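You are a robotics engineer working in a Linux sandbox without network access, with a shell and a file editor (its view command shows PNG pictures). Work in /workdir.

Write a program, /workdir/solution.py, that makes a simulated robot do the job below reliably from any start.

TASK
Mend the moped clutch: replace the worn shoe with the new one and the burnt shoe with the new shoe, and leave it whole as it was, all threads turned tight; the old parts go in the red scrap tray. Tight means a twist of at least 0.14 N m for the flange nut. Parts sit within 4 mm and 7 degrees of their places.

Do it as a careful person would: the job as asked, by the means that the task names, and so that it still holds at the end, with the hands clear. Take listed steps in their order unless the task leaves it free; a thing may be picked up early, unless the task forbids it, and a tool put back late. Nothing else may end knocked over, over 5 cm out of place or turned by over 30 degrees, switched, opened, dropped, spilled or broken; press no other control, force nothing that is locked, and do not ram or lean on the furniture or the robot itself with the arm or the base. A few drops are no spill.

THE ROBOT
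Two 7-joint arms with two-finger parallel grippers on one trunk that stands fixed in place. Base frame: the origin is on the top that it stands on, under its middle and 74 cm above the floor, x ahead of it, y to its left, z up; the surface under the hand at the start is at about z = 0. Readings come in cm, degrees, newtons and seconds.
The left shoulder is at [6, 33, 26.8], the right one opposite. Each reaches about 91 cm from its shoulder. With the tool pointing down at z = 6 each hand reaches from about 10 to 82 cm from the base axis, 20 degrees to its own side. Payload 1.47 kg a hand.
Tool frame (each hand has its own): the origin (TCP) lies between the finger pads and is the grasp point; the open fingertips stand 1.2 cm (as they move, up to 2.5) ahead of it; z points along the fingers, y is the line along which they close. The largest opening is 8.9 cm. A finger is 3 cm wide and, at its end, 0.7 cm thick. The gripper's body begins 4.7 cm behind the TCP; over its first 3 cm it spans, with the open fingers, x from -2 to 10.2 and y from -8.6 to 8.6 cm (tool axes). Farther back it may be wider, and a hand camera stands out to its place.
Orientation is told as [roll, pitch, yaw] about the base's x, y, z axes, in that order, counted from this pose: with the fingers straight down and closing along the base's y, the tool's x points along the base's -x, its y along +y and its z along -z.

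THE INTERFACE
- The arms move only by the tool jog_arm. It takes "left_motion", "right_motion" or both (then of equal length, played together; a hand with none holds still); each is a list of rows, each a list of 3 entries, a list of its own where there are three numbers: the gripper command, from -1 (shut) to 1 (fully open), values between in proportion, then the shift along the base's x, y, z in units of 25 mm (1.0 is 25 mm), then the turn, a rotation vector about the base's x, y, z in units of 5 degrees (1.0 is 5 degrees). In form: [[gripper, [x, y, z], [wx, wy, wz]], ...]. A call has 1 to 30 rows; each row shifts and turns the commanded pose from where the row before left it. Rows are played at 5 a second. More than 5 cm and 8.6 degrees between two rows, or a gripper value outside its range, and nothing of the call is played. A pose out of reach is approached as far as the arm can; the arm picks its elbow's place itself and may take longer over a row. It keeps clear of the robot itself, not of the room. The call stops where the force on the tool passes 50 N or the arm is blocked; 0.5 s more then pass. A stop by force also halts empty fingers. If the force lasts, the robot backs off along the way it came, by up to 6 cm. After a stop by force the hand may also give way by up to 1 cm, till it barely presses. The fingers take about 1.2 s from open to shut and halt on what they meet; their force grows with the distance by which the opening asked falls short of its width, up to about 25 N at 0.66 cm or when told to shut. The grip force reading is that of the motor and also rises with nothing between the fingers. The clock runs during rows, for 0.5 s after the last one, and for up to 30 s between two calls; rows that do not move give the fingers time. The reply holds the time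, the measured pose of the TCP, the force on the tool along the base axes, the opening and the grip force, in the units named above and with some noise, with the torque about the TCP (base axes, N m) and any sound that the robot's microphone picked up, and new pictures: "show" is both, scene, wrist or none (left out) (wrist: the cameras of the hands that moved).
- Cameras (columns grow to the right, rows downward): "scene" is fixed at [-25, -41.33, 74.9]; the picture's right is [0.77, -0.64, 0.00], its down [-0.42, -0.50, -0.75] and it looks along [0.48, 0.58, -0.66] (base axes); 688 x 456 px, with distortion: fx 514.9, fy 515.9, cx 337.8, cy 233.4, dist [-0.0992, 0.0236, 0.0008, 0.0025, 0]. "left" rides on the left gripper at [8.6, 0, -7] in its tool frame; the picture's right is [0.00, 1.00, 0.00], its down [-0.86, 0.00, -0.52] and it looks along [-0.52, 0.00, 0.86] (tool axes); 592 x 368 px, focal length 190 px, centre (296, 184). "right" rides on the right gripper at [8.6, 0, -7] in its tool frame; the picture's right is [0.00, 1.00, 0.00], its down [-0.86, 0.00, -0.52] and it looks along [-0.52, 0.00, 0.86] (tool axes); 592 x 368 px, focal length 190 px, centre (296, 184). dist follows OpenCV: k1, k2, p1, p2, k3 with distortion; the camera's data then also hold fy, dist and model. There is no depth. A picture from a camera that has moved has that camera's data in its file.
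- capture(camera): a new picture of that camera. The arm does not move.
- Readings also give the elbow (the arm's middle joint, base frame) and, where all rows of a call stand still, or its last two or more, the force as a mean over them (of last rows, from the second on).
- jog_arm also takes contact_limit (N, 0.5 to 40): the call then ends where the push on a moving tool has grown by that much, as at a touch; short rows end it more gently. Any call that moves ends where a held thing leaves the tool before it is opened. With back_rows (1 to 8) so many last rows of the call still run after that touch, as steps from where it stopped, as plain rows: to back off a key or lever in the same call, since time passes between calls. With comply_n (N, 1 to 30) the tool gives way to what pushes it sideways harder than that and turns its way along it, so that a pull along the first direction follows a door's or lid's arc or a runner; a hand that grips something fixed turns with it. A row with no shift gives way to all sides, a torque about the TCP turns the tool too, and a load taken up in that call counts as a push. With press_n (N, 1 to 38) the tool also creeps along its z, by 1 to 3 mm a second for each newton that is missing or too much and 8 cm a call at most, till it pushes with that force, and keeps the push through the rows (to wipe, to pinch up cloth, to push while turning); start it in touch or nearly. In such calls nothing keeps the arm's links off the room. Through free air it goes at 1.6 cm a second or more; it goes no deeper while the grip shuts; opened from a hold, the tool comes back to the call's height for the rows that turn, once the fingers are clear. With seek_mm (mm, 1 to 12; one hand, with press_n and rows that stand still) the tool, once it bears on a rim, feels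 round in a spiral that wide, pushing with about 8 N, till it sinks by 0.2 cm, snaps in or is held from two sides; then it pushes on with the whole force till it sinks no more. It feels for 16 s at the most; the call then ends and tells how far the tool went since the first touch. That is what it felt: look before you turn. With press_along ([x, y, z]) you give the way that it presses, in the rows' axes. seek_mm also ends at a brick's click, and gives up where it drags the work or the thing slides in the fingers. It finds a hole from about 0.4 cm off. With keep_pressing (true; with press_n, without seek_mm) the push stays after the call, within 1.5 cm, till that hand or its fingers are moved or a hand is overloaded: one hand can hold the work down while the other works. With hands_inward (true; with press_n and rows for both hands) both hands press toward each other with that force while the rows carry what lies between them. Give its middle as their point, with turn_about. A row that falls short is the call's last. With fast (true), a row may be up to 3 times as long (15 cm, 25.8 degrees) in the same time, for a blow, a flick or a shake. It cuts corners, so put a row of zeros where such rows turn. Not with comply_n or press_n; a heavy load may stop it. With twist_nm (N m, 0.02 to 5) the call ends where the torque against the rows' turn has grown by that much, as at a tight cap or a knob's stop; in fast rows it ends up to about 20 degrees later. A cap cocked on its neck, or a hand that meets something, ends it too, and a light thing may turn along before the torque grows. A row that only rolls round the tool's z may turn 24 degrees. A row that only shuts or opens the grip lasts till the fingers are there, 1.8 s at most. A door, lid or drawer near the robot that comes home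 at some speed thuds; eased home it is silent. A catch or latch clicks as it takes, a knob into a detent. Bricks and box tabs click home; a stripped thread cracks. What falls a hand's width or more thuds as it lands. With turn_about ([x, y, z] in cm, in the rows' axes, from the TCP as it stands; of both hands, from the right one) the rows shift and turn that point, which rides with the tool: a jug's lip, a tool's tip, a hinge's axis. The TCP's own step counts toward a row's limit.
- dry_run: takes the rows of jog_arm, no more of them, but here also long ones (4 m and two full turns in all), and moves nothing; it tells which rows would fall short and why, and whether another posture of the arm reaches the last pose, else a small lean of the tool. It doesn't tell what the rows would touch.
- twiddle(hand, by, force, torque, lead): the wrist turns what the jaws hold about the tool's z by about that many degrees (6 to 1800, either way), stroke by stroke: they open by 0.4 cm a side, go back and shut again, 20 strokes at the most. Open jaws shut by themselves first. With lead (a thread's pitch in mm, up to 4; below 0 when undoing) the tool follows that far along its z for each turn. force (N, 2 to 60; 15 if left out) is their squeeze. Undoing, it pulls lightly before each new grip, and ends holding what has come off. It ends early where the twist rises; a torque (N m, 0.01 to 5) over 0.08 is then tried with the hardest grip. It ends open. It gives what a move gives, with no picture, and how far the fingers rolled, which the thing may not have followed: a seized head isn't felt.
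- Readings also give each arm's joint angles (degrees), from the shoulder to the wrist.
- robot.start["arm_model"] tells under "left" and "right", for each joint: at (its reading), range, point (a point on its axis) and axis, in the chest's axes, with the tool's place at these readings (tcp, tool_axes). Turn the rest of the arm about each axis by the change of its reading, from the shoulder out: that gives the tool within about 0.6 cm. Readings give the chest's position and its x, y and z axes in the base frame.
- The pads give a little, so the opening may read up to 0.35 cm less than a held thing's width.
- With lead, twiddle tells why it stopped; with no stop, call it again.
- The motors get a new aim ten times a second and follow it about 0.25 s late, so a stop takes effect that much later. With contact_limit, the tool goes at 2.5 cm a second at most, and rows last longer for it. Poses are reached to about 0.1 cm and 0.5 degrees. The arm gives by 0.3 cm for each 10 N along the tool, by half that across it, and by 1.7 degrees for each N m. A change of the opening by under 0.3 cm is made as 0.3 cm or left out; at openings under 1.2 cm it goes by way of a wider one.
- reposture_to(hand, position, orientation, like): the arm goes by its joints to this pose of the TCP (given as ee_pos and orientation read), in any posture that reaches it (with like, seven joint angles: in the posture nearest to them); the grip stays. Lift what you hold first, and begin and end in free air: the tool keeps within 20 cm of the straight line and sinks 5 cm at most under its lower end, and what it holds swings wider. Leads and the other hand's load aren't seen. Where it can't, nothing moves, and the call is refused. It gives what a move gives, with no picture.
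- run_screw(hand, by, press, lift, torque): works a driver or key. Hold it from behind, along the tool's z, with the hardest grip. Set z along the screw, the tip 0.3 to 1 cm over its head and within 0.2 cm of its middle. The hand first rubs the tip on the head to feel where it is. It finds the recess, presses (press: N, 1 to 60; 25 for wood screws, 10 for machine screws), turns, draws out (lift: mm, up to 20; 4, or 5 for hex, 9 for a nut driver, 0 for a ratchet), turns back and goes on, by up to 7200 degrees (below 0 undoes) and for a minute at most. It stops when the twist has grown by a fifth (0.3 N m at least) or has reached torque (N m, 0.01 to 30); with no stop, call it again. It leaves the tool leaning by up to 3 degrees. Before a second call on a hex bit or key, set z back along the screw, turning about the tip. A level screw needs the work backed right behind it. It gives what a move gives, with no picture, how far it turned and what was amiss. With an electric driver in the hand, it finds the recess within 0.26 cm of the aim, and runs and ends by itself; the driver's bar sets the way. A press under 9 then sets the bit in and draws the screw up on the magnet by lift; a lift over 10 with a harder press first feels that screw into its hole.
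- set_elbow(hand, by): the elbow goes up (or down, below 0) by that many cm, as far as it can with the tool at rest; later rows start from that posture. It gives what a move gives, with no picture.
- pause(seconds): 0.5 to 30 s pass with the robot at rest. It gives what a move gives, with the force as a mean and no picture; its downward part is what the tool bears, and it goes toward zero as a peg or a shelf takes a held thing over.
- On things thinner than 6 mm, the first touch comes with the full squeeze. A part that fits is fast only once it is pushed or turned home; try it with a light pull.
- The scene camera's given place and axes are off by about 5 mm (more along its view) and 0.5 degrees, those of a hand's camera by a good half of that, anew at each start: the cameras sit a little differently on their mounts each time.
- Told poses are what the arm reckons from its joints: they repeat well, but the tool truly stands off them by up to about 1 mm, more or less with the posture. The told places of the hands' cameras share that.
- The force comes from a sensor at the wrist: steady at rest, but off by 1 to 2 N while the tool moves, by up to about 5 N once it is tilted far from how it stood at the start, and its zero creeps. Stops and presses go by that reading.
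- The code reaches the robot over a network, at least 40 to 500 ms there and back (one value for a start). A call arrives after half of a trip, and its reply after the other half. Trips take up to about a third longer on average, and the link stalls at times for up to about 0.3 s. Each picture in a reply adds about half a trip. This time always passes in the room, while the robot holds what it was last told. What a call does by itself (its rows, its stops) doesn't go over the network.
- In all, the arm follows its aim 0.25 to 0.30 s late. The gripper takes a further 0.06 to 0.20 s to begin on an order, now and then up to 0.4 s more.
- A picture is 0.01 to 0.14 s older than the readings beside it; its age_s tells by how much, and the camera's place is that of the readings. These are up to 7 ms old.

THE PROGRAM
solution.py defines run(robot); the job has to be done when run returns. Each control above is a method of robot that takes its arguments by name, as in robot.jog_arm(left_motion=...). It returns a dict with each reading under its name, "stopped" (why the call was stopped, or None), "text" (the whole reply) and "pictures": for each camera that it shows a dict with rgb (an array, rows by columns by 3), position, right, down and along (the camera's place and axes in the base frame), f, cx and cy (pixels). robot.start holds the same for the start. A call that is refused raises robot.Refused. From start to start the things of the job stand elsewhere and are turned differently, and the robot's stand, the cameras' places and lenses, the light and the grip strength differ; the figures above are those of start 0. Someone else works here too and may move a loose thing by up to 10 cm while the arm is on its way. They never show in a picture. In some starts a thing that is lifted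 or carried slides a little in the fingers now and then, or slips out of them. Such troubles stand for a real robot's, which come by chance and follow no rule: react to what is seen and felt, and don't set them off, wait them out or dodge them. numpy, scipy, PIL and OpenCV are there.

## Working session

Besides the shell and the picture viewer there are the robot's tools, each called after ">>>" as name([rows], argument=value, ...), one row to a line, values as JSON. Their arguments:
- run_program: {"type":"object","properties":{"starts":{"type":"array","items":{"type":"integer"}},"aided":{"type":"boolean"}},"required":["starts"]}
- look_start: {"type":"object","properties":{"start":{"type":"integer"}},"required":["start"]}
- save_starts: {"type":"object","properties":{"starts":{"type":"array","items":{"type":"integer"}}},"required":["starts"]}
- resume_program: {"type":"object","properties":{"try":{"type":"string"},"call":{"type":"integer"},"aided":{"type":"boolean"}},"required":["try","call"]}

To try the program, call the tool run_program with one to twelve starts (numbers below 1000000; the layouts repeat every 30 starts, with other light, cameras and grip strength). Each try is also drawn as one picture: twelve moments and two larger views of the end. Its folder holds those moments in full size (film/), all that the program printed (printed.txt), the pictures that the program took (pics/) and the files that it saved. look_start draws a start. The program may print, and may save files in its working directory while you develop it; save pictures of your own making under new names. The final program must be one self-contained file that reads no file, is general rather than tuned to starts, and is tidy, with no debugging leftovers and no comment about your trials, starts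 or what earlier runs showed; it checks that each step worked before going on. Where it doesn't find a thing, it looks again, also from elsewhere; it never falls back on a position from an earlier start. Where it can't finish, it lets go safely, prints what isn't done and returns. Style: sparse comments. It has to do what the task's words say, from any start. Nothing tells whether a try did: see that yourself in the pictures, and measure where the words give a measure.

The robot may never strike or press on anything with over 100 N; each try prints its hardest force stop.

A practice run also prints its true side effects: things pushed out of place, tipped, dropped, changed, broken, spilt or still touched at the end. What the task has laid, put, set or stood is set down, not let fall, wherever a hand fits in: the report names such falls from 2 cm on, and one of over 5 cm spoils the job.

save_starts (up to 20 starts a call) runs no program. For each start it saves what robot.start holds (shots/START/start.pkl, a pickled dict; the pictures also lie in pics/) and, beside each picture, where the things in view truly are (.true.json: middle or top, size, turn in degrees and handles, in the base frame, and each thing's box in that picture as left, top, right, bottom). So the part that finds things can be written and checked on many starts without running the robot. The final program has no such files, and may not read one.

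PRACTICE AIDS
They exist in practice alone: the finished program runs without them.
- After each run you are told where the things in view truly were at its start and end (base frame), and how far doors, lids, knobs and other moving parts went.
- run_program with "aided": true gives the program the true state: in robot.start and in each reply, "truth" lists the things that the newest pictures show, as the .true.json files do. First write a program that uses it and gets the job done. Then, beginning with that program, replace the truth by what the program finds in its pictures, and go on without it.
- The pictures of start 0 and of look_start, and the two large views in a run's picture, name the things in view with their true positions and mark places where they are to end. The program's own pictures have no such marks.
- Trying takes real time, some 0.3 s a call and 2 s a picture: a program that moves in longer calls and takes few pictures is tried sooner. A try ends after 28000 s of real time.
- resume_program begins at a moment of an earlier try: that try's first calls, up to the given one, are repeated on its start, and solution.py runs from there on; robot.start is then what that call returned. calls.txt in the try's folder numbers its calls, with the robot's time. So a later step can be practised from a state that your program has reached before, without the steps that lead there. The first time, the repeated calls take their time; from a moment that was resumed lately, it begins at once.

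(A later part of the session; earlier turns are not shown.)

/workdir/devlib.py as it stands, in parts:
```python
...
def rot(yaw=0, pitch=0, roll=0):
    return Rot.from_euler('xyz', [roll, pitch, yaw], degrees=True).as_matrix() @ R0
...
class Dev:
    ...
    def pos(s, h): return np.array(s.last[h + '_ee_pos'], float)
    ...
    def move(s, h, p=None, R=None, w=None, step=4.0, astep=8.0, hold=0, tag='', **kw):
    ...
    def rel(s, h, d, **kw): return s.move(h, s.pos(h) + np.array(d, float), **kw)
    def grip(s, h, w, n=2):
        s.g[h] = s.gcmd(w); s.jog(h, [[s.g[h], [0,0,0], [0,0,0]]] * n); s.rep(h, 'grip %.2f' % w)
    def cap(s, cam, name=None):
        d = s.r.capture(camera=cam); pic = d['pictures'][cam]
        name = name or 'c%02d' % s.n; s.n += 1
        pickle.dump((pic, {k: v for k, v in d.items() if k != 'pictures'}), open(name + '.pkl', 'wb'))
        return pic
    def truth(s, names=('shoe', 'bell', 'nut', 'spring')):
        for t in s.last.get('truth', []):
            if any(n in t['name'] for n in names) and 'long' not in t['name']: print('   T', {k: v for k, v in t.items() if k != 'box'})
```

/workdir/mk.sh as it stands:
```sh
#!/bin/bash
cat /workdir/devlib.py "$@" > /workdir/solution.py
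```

>>> resume_program(try="runs/007_start1", call=70, aided=true)

```text
start 1: the program ran to its end; ended at 354 s after 43 calls; force stops 0; side effects: none; picture: runs/010_start1/film.png
truly, at the start (base frame, cm): new shoe middle [38.5, 12.4, 1.4], turned 123.0 degrees; new shoe middle [11.7, 16.3, 1.4], turned 147.0 degrees; blue shoe spring middle [29.7, 5.7, 5.9], turned 175.0 degrees; blue shoe spring middle [29.3, 0.3, 5.9], turned 175.0 degrees; clutch bell middle [29.5, 3.0, 6.1], turned -90.0 degrees; flange nut middle [29.5, 3.0, 9.3], turned -90.0 degrees; worn shoe middle [31.4, 2.8, 4.9], turned -90.0 degrees; burnt shoe middle [27.6, 3.2, 4.9], turned 90.0 degrees; red scrap tray top [30.5, -16.5, 0.4], turned -90.0 degrees; clutch leaflet middle [56.0, 11.1, 13.3], turned -92.0 degrees; red plug cap middle [41.4, 43.8, 3.4], turned -90.0 degrees; long head nut middle [36.0, 40.6, 2.1], turned -90.0 degrees; thick washer middle [30.8, 40.6, 2.1], turned -90.0 degrees; long head nut middle [36.0, 45.0, 2.1], turned -90.0 degrees; red scrap tray middle [30.5, -16.5, 1.3], turned -90.0 degrees; thick washer middle [30.8, 45.0, 2.1], turned -90.0 degrees
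truly, at the end (base frame, cm): new shoe middle [38.5, 12.4, 1.4], turned 123.0 degrees; new shoe middle [11.7, 16.3, 1.4], turned 147.0 degrees; blue shoe spring middle [23.7, 16.8, 0.5], turned 175.0 degrees; blue shoe spring middle [23.5, 12.8, 0.5], turned 175.0 degrees; clutch bell middle [34.1, 27.0, 2.5], turned -90.0 degrees; flange nut middle [24.0, 24.0, 0.7], turned 30.0 degrees; worn shoe middle [31.4, 2.8, 4.9], turned -90.0 degrees; burnt shoe middle [27.6, 3.2, 4.9], turned 90.0 degrees; red scrap tray top [30.5, -16.5, 0.4], turned -90.0 degrees; red scrap tray middle [30.5, -16.5, 1.3], turned -90.0 degrees; clutch leaflet middle [56.0, 11.1, 13.3], turned -92.0 degrees; thick washer middle [30.8, 40.6, 2.1], turned -90.0 degrees; hollow dowel middle [25.6, 40.6, 1.6], turned -90.0 degrees; long head nut middle [36.0, 40.6, 2.1], turned -90.0 degrees; thick washer middle [30.8, 45.0, 2.1], turned -90.0 degrees; red plug cap middle [41.4, 43.8, 3.4], turned -90.0 degrees
gf 27.7 stop None
move  t 335.2 p [27.78, 0.44, 8.84] o [0.1, 0.2, 175.3] F [0.1, -0.7, -0.8] M [0.1, 0.01, 0.0] w 1.04 gf 27.9 stop None
move  t 336.9 p [27.85, 0.49, 9.21] o [0.1, 0.2, 175.3] F [0.0, -0.7, -0.6] M [0.09, -0.01, -0.01] w 1.04 gf 27.7 stop None
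move  t 338.5 p [27.84, 0.49, 9.53] o [0.1, 0.2, 175.3] F [0.0, -0.8, -0.7] M [0.12, -0.01, 0.0] w 1.04 gf 28.3 stop None
   T {'name': 'blue shoe spring', 'centre': [23.7, 16.8, 0.5], 'size': [6.1, 1.1, 1.0], 'yaw': 175.0, 'tilt': 0, 'foot_top_z': [0.0, 1.0]}
   T {'name': 'blue shoe spring', 'centre': [29.3, 0.4, 7.2], 'size': [6.1, 1.1, 1.0], 'yaw': 175.0, 'tilt': 0, 'foot_top_z': [6.7, 7.7]}
   T {'name': 'worn shoe', 'centre': [31.4, 2.8, 4.9], 'size': [9.4, 6.2, 2.8], 'yaw': -90.0, 'tilt': 0, 'foot_top_z': [3.5, 6.3]}
   T {'name': 'burnt shoe', 'centre': [27.6, 3.2, 4.9], 'size': [9.4, 6.2, 2.8], 'yaw': 90.0, 'tilt': 0, 'foot_top_z': [3.5, 6.3]}
move  t 341.1 p [27.85, 0.52, 14.49] o [0.1, 0.2, 175.3] F [0.0, -0.5, -0.5] M [0.08, -0.02, 0.0] w 1.04 gf 28.2 stop None
   T {'name': 'blue shoe spring', 'centre': [23.7, 16.8, 0.5], 'size': [6.1, 1.1, 1.0], 'yaw': 175.0, 'tilt': 0, 'foot_top_z': [0.0, 1.0]}
   T {'name': 'blue shoe spring', 'centre': [29.3, 0.4, 12.2], 'size': [6.1, 1.1, 1.0], 'yaw': 175.0, 'tilt': 0, 'foot_top_z': [11.6, 12.7]}
move  t 343.9 p [22.03, 13.02, 14.02] o [0.1, 0.2, 175.3] F [0.2, -0.9, -0.6] M [0.13, 0.01, 0.0] w 1.04 gf 27.7 stop None
move  t 345.4 p [21.97, 12.97, 3.48] o [0.1, 0.2, 175.3] F [0.0, -0.8, -0.7] M [0.13, -0.01, 0.0] w 1.04 gf 28.0 stop None
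move  t 347.9 p [21.99, 12.89, 2.85] o [0.1, 0.2, 175.3] F [0.1, -0.8, -0.2] M [0.11, 0.0, -0.01] w 1.04 gf 27.9 stop stopped in row 9 (left hand): the force on the tool changed by as much as was asked; the commanded pose now lies on the row's line, as far along as the tool got
grip 2.50 t 350.1 p [22.0, 12.89, 2.85] o [0.1, 0.2, 175.3] F [0.1, -0.7, -0.3] M [0.09, 0.01, 0.0] w 2.52 gf 0.1 stop None
   T {'name': 'blue shoe spring', 'centre': [23.7, 16.8, 0.5], 'size': [6.1, 1.1, 1.0], 'yaw': 175.0, 'tilt': 0, 'foot_top_z': [0.0, 1.0]}
   T {'name': 'blue shoe spring', 'centre': [23.5, 12.8, 0.5], 'size': [6.1, 1.1, 1.0], 'yaw': 175.0, 'tilt': 0, 'foot_top_z': [0.0, 1.0]}
move  t 352.0 p [21.91, 13.0, 14.81] o [0.2, 0.3, 175.3] F [0.3, -0.7, -0.6] M [0.11, 0.04, 0.01] w 2.52 gf 0.1 stop None
move  t 353.7 p [29.59, 2.92, 14.06] o [-0.2, -0.2, 175.3] F [-0.1, -0.4, -0.5] M [0.07, -0.02, 0.0] w 8.88 gf 0.0 stop None
```

```bash
cd /workdir; L=$(ls -d runs/* | tail -1); cut -c1-170 $L/printed.txt | head -24;  python3 mont.py $L/{a0,a1,a3,a5,b1,b3}.pkl -s 2.6 --crop 176 100 416 300 -c 3
```

```text
move  t 290.4 p [29.52, 2.98, 15.05] o [-0.4, 0.0, -90.0] F [0.2, -0.9, -0.3] M [0.13, 0.03, -0.01] w 8.88 gf 0.1 stop None
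move  t 294.2 p [28.08, 5.88, 13.94] o [0.1, 0.0, 175.3] F [0.3, -0.7, -0.1] M [0.11, 0.03, -0.01] w 1.68 gf 0.1 stop None
move  t 295.7 p [28.1, 5.84, 12.0] o [0.1, 0.1, 174.8] F [0.2, -0.9, 0.0] M [0.13, 0.02, 0.0] w 1.68 gf 0.1 stop None
move  t 299.5 p [28.12, 5.83, 8.26] o [0.1, 0.0, 175.3] F [0.3, -0.8, -0.4] M [0.11, 0.03, 0.0] w 1.68 gf 0.0 stop None
grip 0.00 t 302.0 p [28.13, 5.83, 8.27] o [0.1, 0.0, 175.2] F [0.3, -0.8, -0.4] M [0.12, 0.04, 0.0] w 1.04 gf 27.8 stop None
   T {'name': 'blue shoe spring', 'centre': [29.7, 5.7, 5.9], 'size': [6.1, 1.1, 1.0], 'yaw': 175.0, 'tilt': 0, 'foot_top_z': [5.4, 6.4]}
   T {'name': 'blue shoe spring', 'centre': [29.3, 0.3, 5.9], 'size': [6.1, 1.1, 1.0], 'yaw': 175.0, 'tilt': 0, 'foot_top_z': [5.4, 6.4]}
move  t 304.0 p [28.08, 5.86, 8.55] o [0.1, 0.0, 175.2] F [0.2, -0.8, -0.6] M [0.13, 0.02, 0.0] w 1.04 gf 28.0 stop None
move  t 305.6 p [28.09, 5.86, 8.87] o [0.1, 0.0, 175.3] F [0.1, -0.8, -0.7] M [0.13, 0.01, 0.0] w 1.04 gf 27.9 stop None
move  t 307.2 p [28.08, 5.86, 9.24] o [0.1, 0.0, 175.2] F [0.2, -0.9, -0.6] M [0.14, 0.02, 0.0] w 1.04 gf 28.0 stop None
move  t 308.9 p [28.1, 5.88, 9.57] o [0.1, 0.0, 175.3] F [0.1, -0.8, -0.6] M [0.12, 0.01, -0.01] w 1.04 gf 28.7 stop None
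   T {'name': 'blue shoe spring', 'centre': [29.7, 5.7, 7.2], 'size': [6.1, 1.1, 1.0], 'yaw': 175.0, 'tilt': 0, 'foot_top_z': [6.7, 7.7]}
   T {'name': 'blue shoe spring', 'centre': [29.3, 0.3, 5.9], 'size': [6.1, 1.1, 1.0], 'yaw': 175.0, 'tilt': 0, 'foot_top_z': [5.4, 6.4]}
   T {'name': 'worn shoe', 'centre': [31.4, 2.8, 4.9], 'size': [9.4, 6.2, 2.8], 'yaw': -90.0, 'tilt': 0, 'foot_top_z': [3.5, 6.3]}
   T {'name': 'burnt shoe', 'centre': [27.6, 3.2, 4.9], 'size': [9.4, 6.2, 2.8], 'yaw': 90.0, 'tilt': 0, 'foot_top_z': [3.5, 6.3]}
move  t 310.5 p [28.05, 5.89, 14.49] o [0.1, 0.0, 175.2] F [0.3, -0.6, -0.6] M [0.1, 0.04, 0.0] w 1.04 gf 27.9 stop None
   T {'name': 'blue shoe spring', 'centre': [29.7, 5.7, 12.2], 'size': [6.1, 1.1, 1.0], 'yaw': 175.0, 'tilt': 0, 'foot_top_z': [11.6, 12.7]}
   T {'name': 'blue shoe spring', 'centre': [29.3, 0.3, 5.9], 'size': [6.1, 1.1, 1.0], 'yaw': 175.0, 'tilt': 0, 'foot_top_z': [5.4, 6.4]}
move  t 312.5 p [22.06, 16.97, 13.95] o [0.2, 0.0, 175.3] F [0.3, -0.7, -0.6] M [0.12, 0.04, 0.0] w 1.04 gf 27.9 stop None
move  t 314.4 p [21.99, 16.95, 3.57] o [0.1, 0.0, 175.2] F [0.6, -0.8, -0.5] M [0.11, 0.07, 0.01] w 1.04 gf 27.5 stop None
move  t 317.3 p [22.04, 16.96, 2.86] o [0.1, 0.1, 175.2] F [0.2, -0.7, -0.1] M [0.1, 0.02, -0.01] w 1.04 gf 27.0 stop stopped in row 10 (left hand): the force on the tool
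grip 2.50 t 319.6 p [22.04, 16.96, 2.86] o [0.1, 0.1, 175.2] F [0.2, -0.7, -0.5] M [0.1, 0.03, 0.01] w 2.52 gf 0.1 stop None
   T {'name': 'blue shoe spring', 'centre': [23.7, 16.8, 0.5], 'size': [6.1, 1.1, 1.0], 'yaw': 175.0, 'tilt': 0, 'foot_top_z': [0.0, 1.0]}
   T {'name': 'blue shoe spring', 'centre': [29.3, 0.3, 5.9], 'size': [6.1, 1.1, 1.0], 'yaw': 175.0, 'tilt': 0, 'foot_top_z': [5.4, 6.4]}
```

View /workdir/v/m.png

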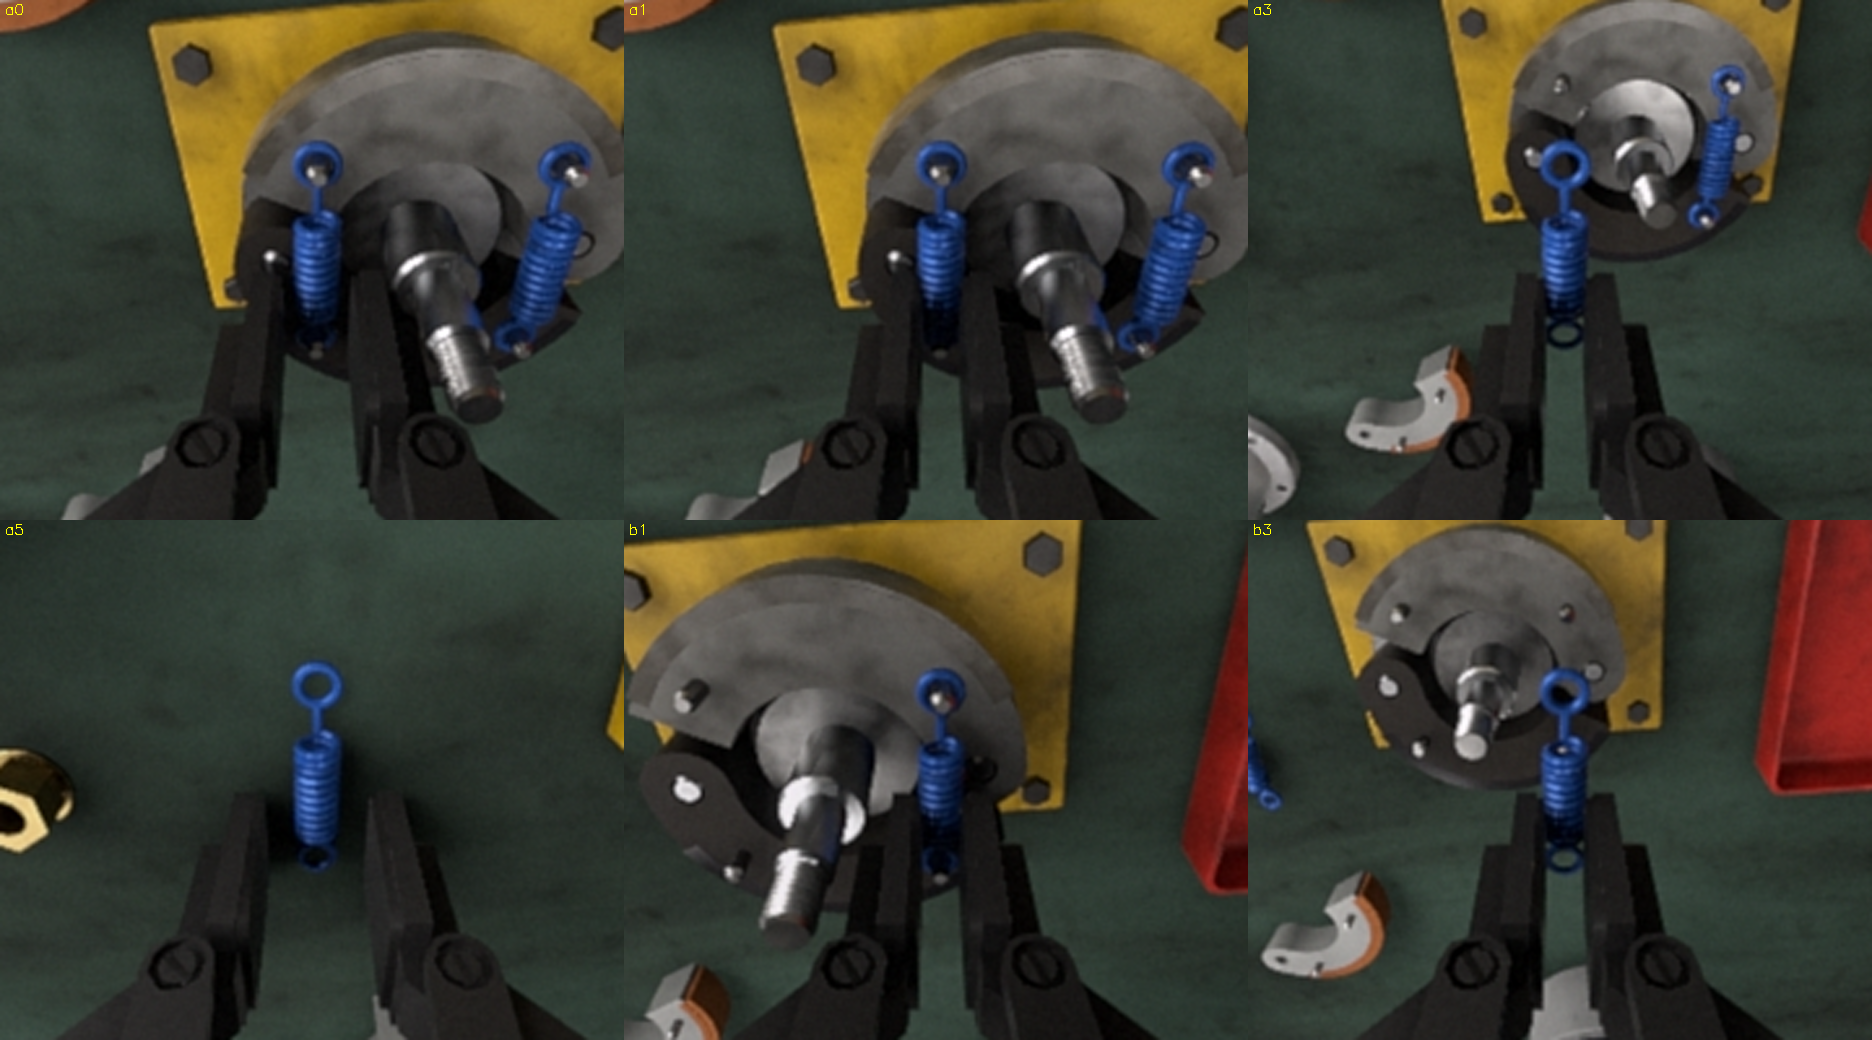

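```bash
cd /workdir; tail -1 runs/010_start1/calls.txt; cat > e8.py <<'E'

def run(robot):
    D = Dev(robot)
    h = 'left'
    for name, c, yaw, put in [('a', (27.01, 3.22), 175.8, (27, -16.5)), ('b', (31.99, 2.78), 175.8, (35, -16.5))]:
        p = np.array(c)
        D.move(h, [*p, 14], rot(yaw), w=6.6, hold=3)
        D.move(h, [*p, 8.5], rot(yaw), hold=2)
        D.move(h, [*p, 7], rot(yaw), step=0.1, contact_limit=2); D.cap(h, name + '0')
        D.rel(h, [0, 0, 0.2])
        D.grip(h, 0, 3); D.cap(h, name + '1'); D.truth(['worn', 'burnt'])
        for k in range(4):
            D.rel(h, [0, 0, 0.6], step=0.1)
        D.cap(h, name + '2'); D.truth(['worn', 'burnt'])
        D.rel(h, [0, 0, 5]); D.cap(h, name + '3'); D.truth(['worn', 'burnt'])
        D.move(h, [*put, 15]); D.truth(['worn', 'burnt'])
        D.move(h, [*put, 5.5]); D.cap(h, name + '4');  D.truth(['worn', 'burnt'])
        D.move(h, [*put, 3], step=0.1, contact_limit=2)
        D.grip(h, 7, 3); D.cap(h, name + '5'); D.truth(['worn', 'burnt'])
        D.rel(h, [0, 0, 10])
    D.move(h, [29.5, 3, 14], rot(175), w=8.9); D.cap(h, 'bare0')
    D.move(h, [29.5, 3, 8], rot(175), w=8.9); D.cap(h, 'bare1')
    D.move(h, [29.5, 3, 8], rot(225), w=8.9); D.cap(h, 'bare2')
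    D.move(h, [29.5, 3, 8], rot(270), w=8.9); D.cap(h, 'bare3')
    D.move(h, [29.5, 3, 14], rot(270), w=8.9); D.cap(h, 'bare4')
    D.move(h, [29.5, 3, 14], rot(180), w=8.9); D.cap(h, 'bare5')
E
./mk.sh e8.py
```

```text
113 354.0 s capture
```

>>> resume_program(try="runs/010_start1", call=113, aided=true)

```text
start 1: the program ran to its end; ended at 434 s after 54 calls; force stops 0; side effects: none; picture: runs/011_start1/film.png
truly, at the start (base frame, cm): new shoe middle [38.5, 12.4, 1.4], turned 123.0 degrees; new shoe middle [11.7, 16.3, 1.4], turned 147.0 degrees; blue shoe spring middle [29.7, 5.7, 5.9], turned 175.0 degrees; blue shoe spring middle [29.3, 0.3, 5.9], turned 175.0 degrees; clutch bell middle [29.5, 3.0, 6.1], turned -90.0 degrees; flange nut middle [29.5, 3.0, 9.3], turned -90.0 degrees; worn shoe middle [31.4, 2.8, 4.9], turned -90.0 degrees; burnt shoe middle [27.6, 3.2, 4.9], turned 90.0 degrees; red scrap tray top [30.5, -16.5, 0.4], turned -90.0 degrees; clutch leaflet middle [56.0, 11.1, 13.3], turned -92.0 degrees; red plug cap middle [41.4, 43.8, 3.4], turned -90.0 degrees; long head nut middle [36.0, 40.6, 2.1], turned -90.0 degrees; thick washer middle [30.8, 40.6, 2.1], turned -90.0 degrees; long head nut middle [36.0, 45.0, 2.1], turned -90.0 degrees; red scrap tray middle [30.5, -16.5, 1.3], turned -90.0 degrees; thick washer middle [30.8, 45.0, 2.1], turned -90.0 degrees
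truly, at the end (base frame, cm): new shoe middle [38.5, 12.4, 1.4], turned 123.0 degrees; new shoe middle [11.7, 16.3, 1.4], turned 147.0 degrees; blue shoe spring middle [23.7, 16.8, 0.5], turned 175.0 degrees; blue shoe spring middle [23.5, 12.8, 0.5], turned 175.0 degrees; clutch bell middle [34.1, 27.0, 2.5], turned -90.0 degrees; flange nut middle [24.0, 24.0, 0.7], turned 30.0 degrees; worn shoe middle [34.6, -16.4, 1.8], turned -92.0 degrees; burnt shoe middle [27.4, -16.6, 1.8], turned 88.0 degrees; red scrap tray top [30.5, -16.5, 0.4], turned -90.0 degrees; red scrap tray middle [30.5, -16.5, 1.3], turned -90.0 degrees; clutch leaflet middle [56.0, 11.1, 13.3], turned -92.0 degrees; thick washer middle [30.8, 40.6, 2.1], turned -90.0 degrees; hollow dowel middle [25.6, 40.6, 1.6], turned -90.0 degrees; long head nut middle [36.0, 40.6, 2.1], turned -90.0 degrees; thick washer middle [30.8, 45.0, 2.1], turned -90.0 degrees; red plug cap middle [41.4, 43.8, 3.4], turned -90.0 degrees
 'yaw': -92.0, 'tilt': 1, 'foot_top_z': [10.4, 13.4]}
   T {'name': 'burnt shoe', 'centre': [27.4, -16.6, 1.8], 'size': [9.4, 6.2, 2.8], 'yaw': 88.0, 'tilt': 0, 'foot_top_z': [0.4, 3.2]}
move  t 410.1 p [35.03, -16.61, 14.95] o [0.0, -0.1, 175.7] F [0.2, -0.8, -1.5] M [0.13, 0.04, 0.0] w 5.91 gf 26.4 stop None
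   T {'name': 'worn shoe', 'centre': [34.6, -16.6, 11.9], 'size': [9.4, 6.2, 2.8], 'yaw': -92.0, 'tilt': 1, 'foot_top_z': [10.4, 13.3]}
   T {'name': 'burnt shoe', 'centre': [27.4, -16.6, 1.8], 'size': [9.4, 6.2, 2.8], 'yaw': 88.0, 'tilt': 0, 'foot_top_z': [0.4, 3.2]}
move  t 411.6 p [35.01, -16.44, 5.47] o [0.0, -0.1, 175.7] F [0.4, -0.7, -1.7] M [0.11, 0.05, -0.01] w 5.91 gf 26.9 stop None
   T {'name': 'worn shoe', 'centre': [34.5, -16.4, 2.4], 'size': [9.4, 6.2, 2.8], 'yaw': -92.0, 'tilt': 1, 'foot_top_z': [0.9, 3.9]}
   T {'name': 'burnt shoe', 'centre': [27.4, -16.6, 1.8], 'size': [9.4, 6.2, 2.8], 'yaw': 88.0, 'tilt': 0, 'foot_top_z': [0.4, 3.2]}
move  t 414.6 p [35.03, -16.46, 4.92] o [0.0, -0.1, 175.8] F [0.0, -0.6, -0.1] M [0.14, -0.02, 0.0] w 5.91 gf 26.9 stop stopped in row 9 (left hand): the force on the tool changed by as much as was asked; the commanded pose now lies on the row's line, as far along as the tool got
grip 7.00 t 416.4 p [35.02, -16.46, 4.92] o [-0.1, -0.1, 175.7] F [0.1, -0.6, -0.3] M [0.09, 0.01, 0.0] w 7.0 gf 0.2 stop None
   T {'name': 'worn shoe', 'centre': [34.6, -16.4, 1.8], 'size': [9.4, 6.2, 2.8], 'yaw': -92.0, 'tilt': 0, 'foot_top_z': [0.4, 3.2]}
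   T {'name': 'burnt shoe', 'centre': [27.4, -16.6, 1.8], 'size': [9.4, 6.2, 2.8], 'yaw': 88.0, 'tilt': 0, 'foot_top_z': [0.4, 3.2]}
move  t 419.0 p [34.97, -16.43, 14.82] o [-0.1, -0.1, 175.7] F [0.2, -0.7, -0.4] M [0.11, 0.02, 0.0] w 7.0 gf 0.0 stop None
move  t 421.1 p [29.56, 3.05, 13.98] o [0.2, 0.3, 175.2] F [0.2, -0.6, -0.3] M [0.09, 0.02, 0.0] w 8.88 gf 0.0 stop None
move  t 422.9 p [29.39, 2.93, 8.0] o [-0.2, 0.0, 174.6] F [0.2, -0.8, 0.1] M [0.11, 0.03, 0.0] w 8.88 gf 0.1 stop None
move  t 425.5 p [29.61, 3.04, 7.99] o [-0.1, -0.1, -134.9] F [0.2, -0.6, 0.0] M [0.09, 0.02, 0.01] w 8.88 gf 0.0 stop None
move  t 428.0 p [29.48, 2.92, 7.98] o [-0.1, -0.1, -89.9] F [0.4, -0.6, -0.2] M [0.08, 0.06, 0.0] w 8.88 gf 0.0 stop None
move  t 429.6 p [29.48, 3.0, 14.05] o [0.0, -0.2, -90.1] F [0.2, -0.7, 0.1] M [0.09, 0.01, -0.01] w 8.88 gf 0.1 stop None
move  t 433.3 p [29.52, 3.03, 14.04] o [0.2, 0.3, 179.8] F [0.4, -0.8, 0.0] M [0.11, 0.04, -0.01] w 8.88 gf 0.0 stop None
```

```bash
cd /workdir; L=$(ls -d runs/* | tail -1); cut -c1-150 $L/printed.txt | head -44;  python3 mont.py $L/{a1,a3,b3,a5,bare1,bare3}.pkl -s 2.4 --crop 166 90 426 310 -c 3
```

```text
move  t 355.8 p [27.03, 3.27, 14.01] o [-0.1, -0.1, 175.3] F [0.1, -0.6, -0.5] M [0.09, 0.01, 0.0] w 6.61 gf 0.1 stop None
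move  t 357.4 p [26.93, 3.16, 8.51] o [0.2, 0.2, 175.8] F [-0.1, -0.6, -0.2] M [0.09, -0.03, 0.0] w 6.61 gf 0.1 stop None
move  t 361.2 p [27.07, 3.18, 7.39] o [0.1, 0.2, 175.8] F [0.2, -0.7, -0.1] M [0.09, 0.01, 0.0] w 6.61 gf 0.0 stop stopped in row 15 (left hand): the 
move  t 362.6 p [27.1, 3.17, 7.61] o [0.2, 0.3, 175.8] F [-0.1, -0.6, -0.3] M [0.09, -0.02, 0.0] w 6.61 gf 0.0 stop None
grip 0.00 t 364.7 p [27.09, 3.17, 7.61] o [0.0, 0.0, 175.8] F [-0.4, -0.4, -0.2] M [0.06, 0.01, 0.0] w 5.91 gf 27.5 stop None
   T {'name': 'worn shoe', 'centre': [31.4, 2.8, 4.9], 'size': [9.4, 6.2, 2.8], 'yaw': -90.0, 'tilt': 0, 'foot_top_z': [3.5, 6.3]}
   T {'name': 'burnt shoe', 'centre': [27.5, 3.1, 4.9], 'size': [9.4, 6.2, 2.8], 'yaw': 90.0, 'tilt': 0, 'foot_top_z': [3.5, 6.3]}
move  t 367.3 p [27.12, 3.19, 8.2] o [0.0, 0.0, 175.8] F [-0.1, -0.7, -1.8] M [0.1, -0.02, 0.0] w 5.91 gf 27.7 stop None
move  t 369.3 p [27.11, 3.24, 8.83] o [0.0, 0.0, 175.8] F [0.2, -0.4, -1.7] M [0.05, 0.02, 0.0] w 5.91 gf 27.5 stop None
move  t 371.3 p [27.15, 3.2, 9.46] o [0.0, 0.0, 175.8] F [0.0, -0.6, -1.7] M [0.08, -0.01, -0.01] w 5.91 gf 27.0 stop None
move  t 373.3 p [27.11, 3.19, 10.0] o [0.0, 0.0, 175.8] F [0.1, -0.4, -1.9] M [0.05, 0.01, -0.01] w 5.91 gf 27.1 stop None
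   T {'name': 'worn shoe', 'centre': [31.4, 2.8, 4.9], 'size': [9.4, 6.2, 2.8], 'yaw': -90.0, 'tilt': 0, 'foot_top_z': [3.5, 6.3]}
   T {'name': 'burnt shoe', 'centre': [27.6, 3.2, 7.3], 'size': [9.4, 6.2, 2.8], 'yaw': 90.0, 'tilt': 0, 'foot_top_z': [5.9, 8.7]}
move  t 375.0 p [27.11, 3.22, 15.02] o [0.0, 0.0, 175.8] F [0.3, -0.7, -1.8] M [0.09, 0.04, -0.01] w 5.91 gf 27.3 stop None
   T {'name': 'worn shoe', 'centre': [31.4, 2.8, 4.9], 'size': [9.4, 6.2, 2.8], 'yaw': -90.0, 'tilt': 0, 'foot_top_z': [3.5, 6.3]}
   T {'name': 'burnt shoe', 'centre': [27.6, 3.2, 12.3], 'size': [9.4, 6.2, 2.8], 'yaw': 90.0, 'tilt': 0, 'foot_top_z': [10.9, 13.7]}
move  t 377.4 p [27.05, -16.45, 14.95] o [0.0, 0.0, 175.9] F [0.0, -0.5, -1.6] M [0.07, -0.01, 0.0] w 5.91 gf 26.8 stop None
   T {'name': 'worn shoe', 'centre': [31.4, 2.8, 4.9], 'size': [9.4, 6.2, 2.8], 'yaw': -90.0, 'tilt': 0, 'foot_top_z': [3.5, 6.3]}
   T {'name': 'burnt shoe', 'centre': [27.5, -16.5, 12.1], 'size': [9.4, 6.2, 2.8], 'yaw': 88.0, 'tilt': 1, 'foot_top_z': [10.7, 13.6]}
move  t 378.9 p [26.88, -16.58, 5.57] o [0.1, 0.0, 175.8] F [0.2, -0.9, -1.4] M [0.1, 0.03, 0.0] w 5.91 gf 25.9 stop None
   T {'name': 'worn shoe', 'centre': [31.4, 2.8, 4.9], 'size': [9.4, 6.2, 2.8], 'yaw': -90.0, 'tilt': 0, 'foot_top_z': [3.5, 6.3]}
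   T {'name': 'burnt shoe', 'centre': [27.4, -16.6, 2.7], 'size': [9.4, 6.2, 2.8], 'yaw': 88.0, 'tilt': 1, 'foot_top_z': [1.3, 4.2]}
move  t 382.6 p [26.94, -16.58, 4.62] o [-0.1, 0.0, 175.8] F [0.2, -1.0, -0.4] M [0.15, -0.02, 0.0] w 5.91 gf 26.9 stop stopped in row 12 (left hand):
grip 7.00 t 384.2 p [26.94, -16.58, 4.62] o [-0.1, 0.0, 175.8] F [0.0, -0.8, -0.4] M [0.12, -0.02, 0.0] w 7.0 gf 0.0 stop None
   T {'name': 'worn shoe', 'centre': [31.4, 2.8, 4.9], 'size': [9.4, 6.2, 2.8], 'yaw': -90.0, 'tilt': 0, 'foot_top_z': [3.5, 6.3]}
   T {'name': 'burnt shoe', 'centre': [27.4, -16.6, 1.8], 'size': [9.4, 6.2, 2.8], 'yaw': 88.0, 'tilt': 0, 'foot_top_z': [0.4, 3.2]}
move  t 386.1 p [26.97, -16.49, 14.61] o [-0.1, 0.0, 175.8] F [0.1, -0.4, -0.8] M [0.06, 0.0, -0.01] w 7.0 gf 0.0 stop None
move  t 388.5 p [32.0, 2.7, 14.02] o [0.2, 0.1, 176.0] F [0.1, -0.5, -0.3] M [0.08, 0.01, 0.0] w 6.61 gf 0.1 stop None
move  t 390.2 p [31.89, 2.75, 8.54] o [0.0, -0.1, 175.9] F [0.2, -0.4, -0.3] M [0.06, 0.03, 0.0] w 6.61 gf 0.1 stop None
move  t 393.9 p [32.06, 2.72, 7.38] o [0.0, -0.1, 175.9] F [0.2, -0.4, -0.2] M [0.06, 0.03, 0.0] w 6.61 gf 0.1 stop stopped in row 14 (left hand): the
move  t 395.3 p [32.05, 2.71, 7.59] o [0.0, -0.1, 175.9] F [0.1, -0.5, -0.2] M [0.07, 0.01, 0.0] w 6.61 gf 0.0 stop None
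grip 0.00 t 397.4 p [32.06, 2.71, 7.6] o [0.0, -0.1, 175.7] F [0.0, -0.9, -0.3] M [0.1, 0.01, -0.01] w 5.91 gf 27.1 stop None
   T {'name': 'worn shoe', 'centre': [31.5, 2.8, 4.9], 'size': [9.4, 6.2, 2.8], 'yaw': -90.0, 'tilt': 0, 'foot_top_z': [3.5, 6.3]}
   T {'name': 'burnt shoe', 'centre': [27.4, -16.6, 1.8], 'size': [9.4, 6.2, 2.8], 'yaw': 88.0, 'tilt': 0, 'foot_top_z': [0.4, 3.2]}
move  t 399.9 p [32.03, 2.76, 8.13] o [0.0, -0.1, 175.7] F [0.5, -0.5, -1.8] M [0.07, 0.04, 0.0] w 5.91 gf 27.2 stop None
move  t 401.9 p [32.04, 2.77, 8.78] o [0.0, -0.1, 175.7] F [0.4, -1.1, -2.2] M [0.11, 0.04, 0.0] w 5.91 gf 26.3 stop None
move  t 403.9 p [32.03, 2.78, 9.38] o [0.0, -0.1, 175.7] F [0.4, -0.9, -1.7] M [0.1, 0.05, 0.0] w 5.91 gf 26.5 stop None
move  t 406.0 p [32.06, 2.74, 10.0] o [0.0, -0.1, 175.7] F [0.4, -0.7, -1.6] M [0.11, 0.06, -0.01] w 5.91 gf 27.0 stop None
   T {'name': 'worn shoe', 'centre': [31.6, 2.8, 6.9], 'size': [9.4, 6.2, 2.8], 'yaw': -92.0, 'tilt': 1, 'foot_top_z': [5.4, 8.4]}
   T {'name': 'burnt shoe', 'centre': [27.4, -16.6, 1.8], 'size': [9.4, 6.2, 2.8], 'yaw': 88.0, 'tilt': 0, 'foot_top_z': [0.4, 3.2]}
move  t 407.7 p [32.0, 2.83, 15.02] o [0.0, -0.1, 175.7] F [0.3, -0.5, -1.7] M [0.08, 0.03, 0.0] w 5.91 gf 26.8 stop None
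   T {'name': 'worn shoe', 'centre': [31.5, 2.9, 11.9], 'size': [9.4, 6.2, 2.8], 'yaw': -92.0, 'tilt': 1, 'foot_top_z': [10.4, 13.4]}
   T {'name': 'burnt shoe', 'centre': [27.4, -16.6, 1.8], 'size': [9.4, 6.2, 2.8], 'yaw': 88.0, 'tilt': 0, 'foot_top_z': [0.4, 3.2]}
move  t 410.1 p [35.03, -16.61, 14.95] o [0.0, -0.1, 175.7] F [0.2, -0.8, -1.5] M [0.13, 0.04, 0.0] w 5.91 gf 26.4 stop None
```

View /workdir/v/m.png

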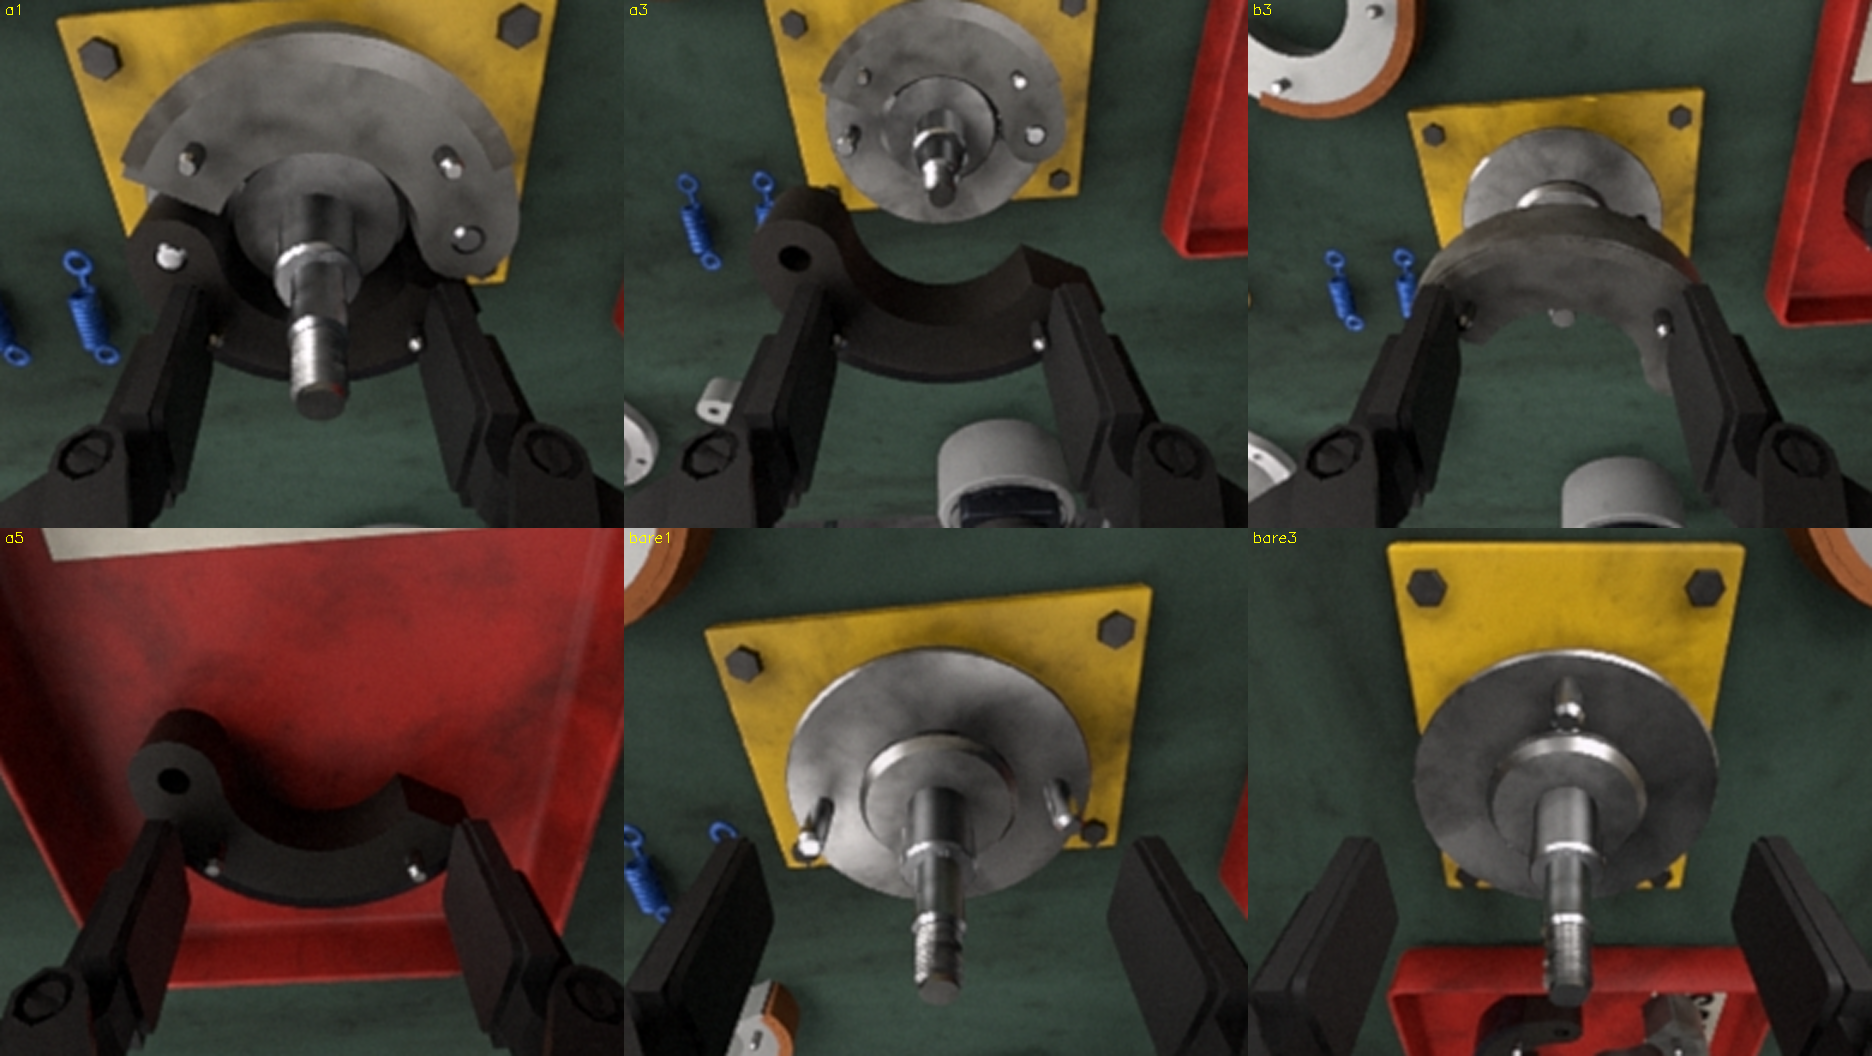

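```bash
cd /workdir; cat > e9.py <<'E'

def run(robot):
    D = Dev(robot)
    D.move('right', [33, -42, 36])
    D.move('left', [25, 15, 30], rot(0, 31)); D.cap('left', 'o0')
    D.move('left', [25, 15, 30], rot(0)); 
    D.move('left', [25, 15, 25], rot(90)); D.cap('left', 'o1')
    D.move('left', [25, 15, 25], rot(179)); D.cap('left', 'o2')
    D.grip('left', 3.5)
    h = 'left'
    def dry(p, dyaw):
        d = np.array(p) - D.pos(h)
        rows = [[D.g[h], [0, 0, 0], [0, 0, dyaw / 5]], [D.g[h], [d[0] / 2.5, d[1] / 2.5, 0], [0, 0, 0]], [D.g[h], [0, 0, d[2] / 2.5], [0, 0, 0]]]
        t = time.time(); r = robot.dry_run(left_motion=rows)
        return r, time.time() - t
    for p, dy in [((0.4, 20.4, 2.7), 0), ((0.4, 20.4, 2.7), -90), ((1.1, 11.2, 2.7), 0), ((14.5, 3, 8), -179), ((30, 10, 2.7), 0)]:
        r, t = dry(p, dy); print(p, dy, t, r)
    D.cap('scene', 'sc')
E
./mk.sh e9.py
```

```text
(no output)
```

>>> run_program(starts=[7])

```text
start 7: the program ran to its end; ended at 13 s after 15 calls; force stops 0; side effects: none; picture: runs/012_start7/film.png
truly, at the start (base frame, cm): new shoe middle [0.4, 20.4, 1.4], turned -164.0 degrees; new shoe middle [22.1, 28.4, 1.4], turned 166.0 degrees; clutch bell middle [14.5, 8.0, 6.1], turned -90.0 degrees; flange nut middle [14.5, 8.0, 9.3], turned -90.0 degrees; worn shoe middle [16.4, 7.8, 4.9], turned -90.0 degrees; burnt shoe middle [12.6, 8.2, 4.9], turned 90.0 degrees; red scrap tray top [15.5, -11.5, 0.4], turned -90.0 degrees; clutch leaflet middle [47.3, 1.8, 13.3], turned -91.0 degrees; red plug cap middle [26.4, 48.8, 3.4], turned -90.0 degrees; new spark plug middle [26.4, 56.6, 4.7], turned -90.0 degrees; engine leaflet middle [46.4, 74.0, 13.3], turned -90.0 degrees; long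 head nut middle [21.0, 50.0, 2.1], turned -90.0 degrees; long head nut middle [21.0, 54.4, 2.1], turned -90.0 degrees; long head nut middle [21.0, 45.6, 2.1], turned -90.0 degrees; long head nut middle [21.0, 58.8, 2.1], turned -90.0 degrees; wooden peg board middle [18.8, 52.2, 1.2], turned -90.0 degrees
truly, at the end (base frame, cm): new shoe middle [0.4, 20.4, 1.4], turned -164.0 degrees; new shoe middle [22.1, 28.4, 1.4], turned 166.0 degrees; blue shoe spring middle [14.7, 10.7, 5.9], turned 175.0 degrees; blue shoe spring middle [14.3, 5.3, 5.9], turned 175.0 degrees; clutch bell middle [14.5, 8.0, 6.1], turned -90.0 degrees; flange nut middle [14.5, 8.0, 9.3], turned -90.0 degrees; worn shoe middle [16.4, 7.8, 4.9], turned -90.0 degrees; burnt shoe middle [12.6, 8.2, 4.9], turned 90.0 degrees; red scrap tray top [15.5, -11.5, 0.4], turned -90.0 degrees; clutch leaflet middle [47.3, 1.8, 13.3], turned -91.0 degrees; red scrap tray middle [15.5, -11.5, 1.3], turned -90.0 degrees; long head nut middle [21.0, 45.6, 2.1], turned -90.0 degrees; thick washer middle [15.8, 45.6, 2.1], turned -90.0 degrees; red plug cap middle [26.4, 48.8, 3.4], turned -90.0 degrees; long head nut middle [21.0, 50.0, 2.1], turned -90.0 degrees
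stop None
move  t 8.8 p [25.02, 15.05, 29.47] o [-0.2, -0.1, 8.7] F [0.0, 0.4, 0.1] M [-0.06, -0.01, 0.01] w 8.87 gf 0.1 stop None
move  t 9.8 p [25.01, 15.05, 29.48] o [-0.2, -0.1, 8.6] F [0.1, 0.4, 0.0] M [-0.06, 0.01, 0.0] w 8.87 gf 0.0 stop None
grip 3.50 t 11.8 p [25.01, 15.05, 29.48] o [-0.2, -0.1, 8.6] F [0.0, 0.4, 0.1] M [-0.06, 0.0, 0.0] w 3.47 gf 0.0 stop None
(0.4, 20.4, 2.7) 0 0.41965460777282715 {'stopped': None, 'text': "left hand would fall short: row 2, 3 (row 2: the arm would meet the robot's body; short by 13.6 cm and 0.0 degrees; no clear posture reaches the last pose from here; it does with the tool turned by [9.0, 12.0, 0.0] degrees about the base axes)", 'left hand would fall short': "row 2, 3 (row 2: the arm would meet the robot's body; short by 13.6 cm and 0.0 degrees; no clear posture reaches the last pose from here; it does with the tool turned by [9.0, 12.0, 0.0] degrees about the base axes)", 'pictures': {}}
(0.4, 20.4, 2.7) -90 0.25288963317871094 {'stopped': None, 'text': "left hand would fall short: row 2, 3 (row 2: the arm would meet the robot's body; short by 10.6 cm and 0.0 degrees; no clear posture reaches the last pose from here; it does with the tool turned by [12.0, -9.0, 0.0] degrees about the base axes)", 'left hand would fall short': "row 2, 3 (row 2: the arm would meet the robot's body; short by 10.6 cm and 0.0 degrees; no clear posture reaches the last pose from here; it does with the tool turned by [12.0, -9.0, 0.0] degrees about the base axes)", 'pictures': {}}
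(1.1, 11.2, 2.7) 0 0.2116091251373291 {'stopped': None, 'text': "left hand would fall short: row 2, 3 (row 2: the arm would meet the robot's body; short by 24.2 cm and 0.0 degrees; another posture of the arm reaches the last pose)", 'left hand would fall short': "row 2, 3 (row 2: the arm would meet the robot's body; short by 24.2 cm and 0.0 degrees; another posture of the arm reaches the last pose)", 'pictures': {}}
(14.5, 3, 8) -179 0.1875603199005127 {'stopped': None, 'text': 'every row is in reach', 'every row is in reach': '', 'pictures': {}}
(30, 10, 2.7) 0 0.19884133338928223 {'stopped': None, 'text': "left hand would fall short: row 2, 3 (row 2: the arm would meet the robot's body; short by 5.6 cm and 0.0 degrees; another posture of the arm reaches the last pose)", 'left hand would fall short': "row 2, 3 (row 2: the arm would meet the robot's body; short by 5.6 cm and 0.0 degrees; another posture of the arm reaches the last pose)", 'pictures': {}}
```

```bash
cd /workdir; L=$(ls -d runs/* | tail -1); python3 mont.py $L/{o0,o1,o2,sc}.pkl -s 1.3 -c 2; cat $L/calls.txt
```

```text
1 3.2 s jog_arm
2 6.1 s jog_arm
3 6.2 s capture
4 7.7 s jog_arm
5 8.8 s jog_arm
6 8.9 s capture
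7 9.8 s jog_arm
8 9.9 s capture
9 11.8 s jog_arm
10 11.9 s dry_run
11 12.0 s dry_run
12 12.1 s dry_run
13 12.2 s dry_run
14 12.4 s dry_run
15 12.5 s capture
```

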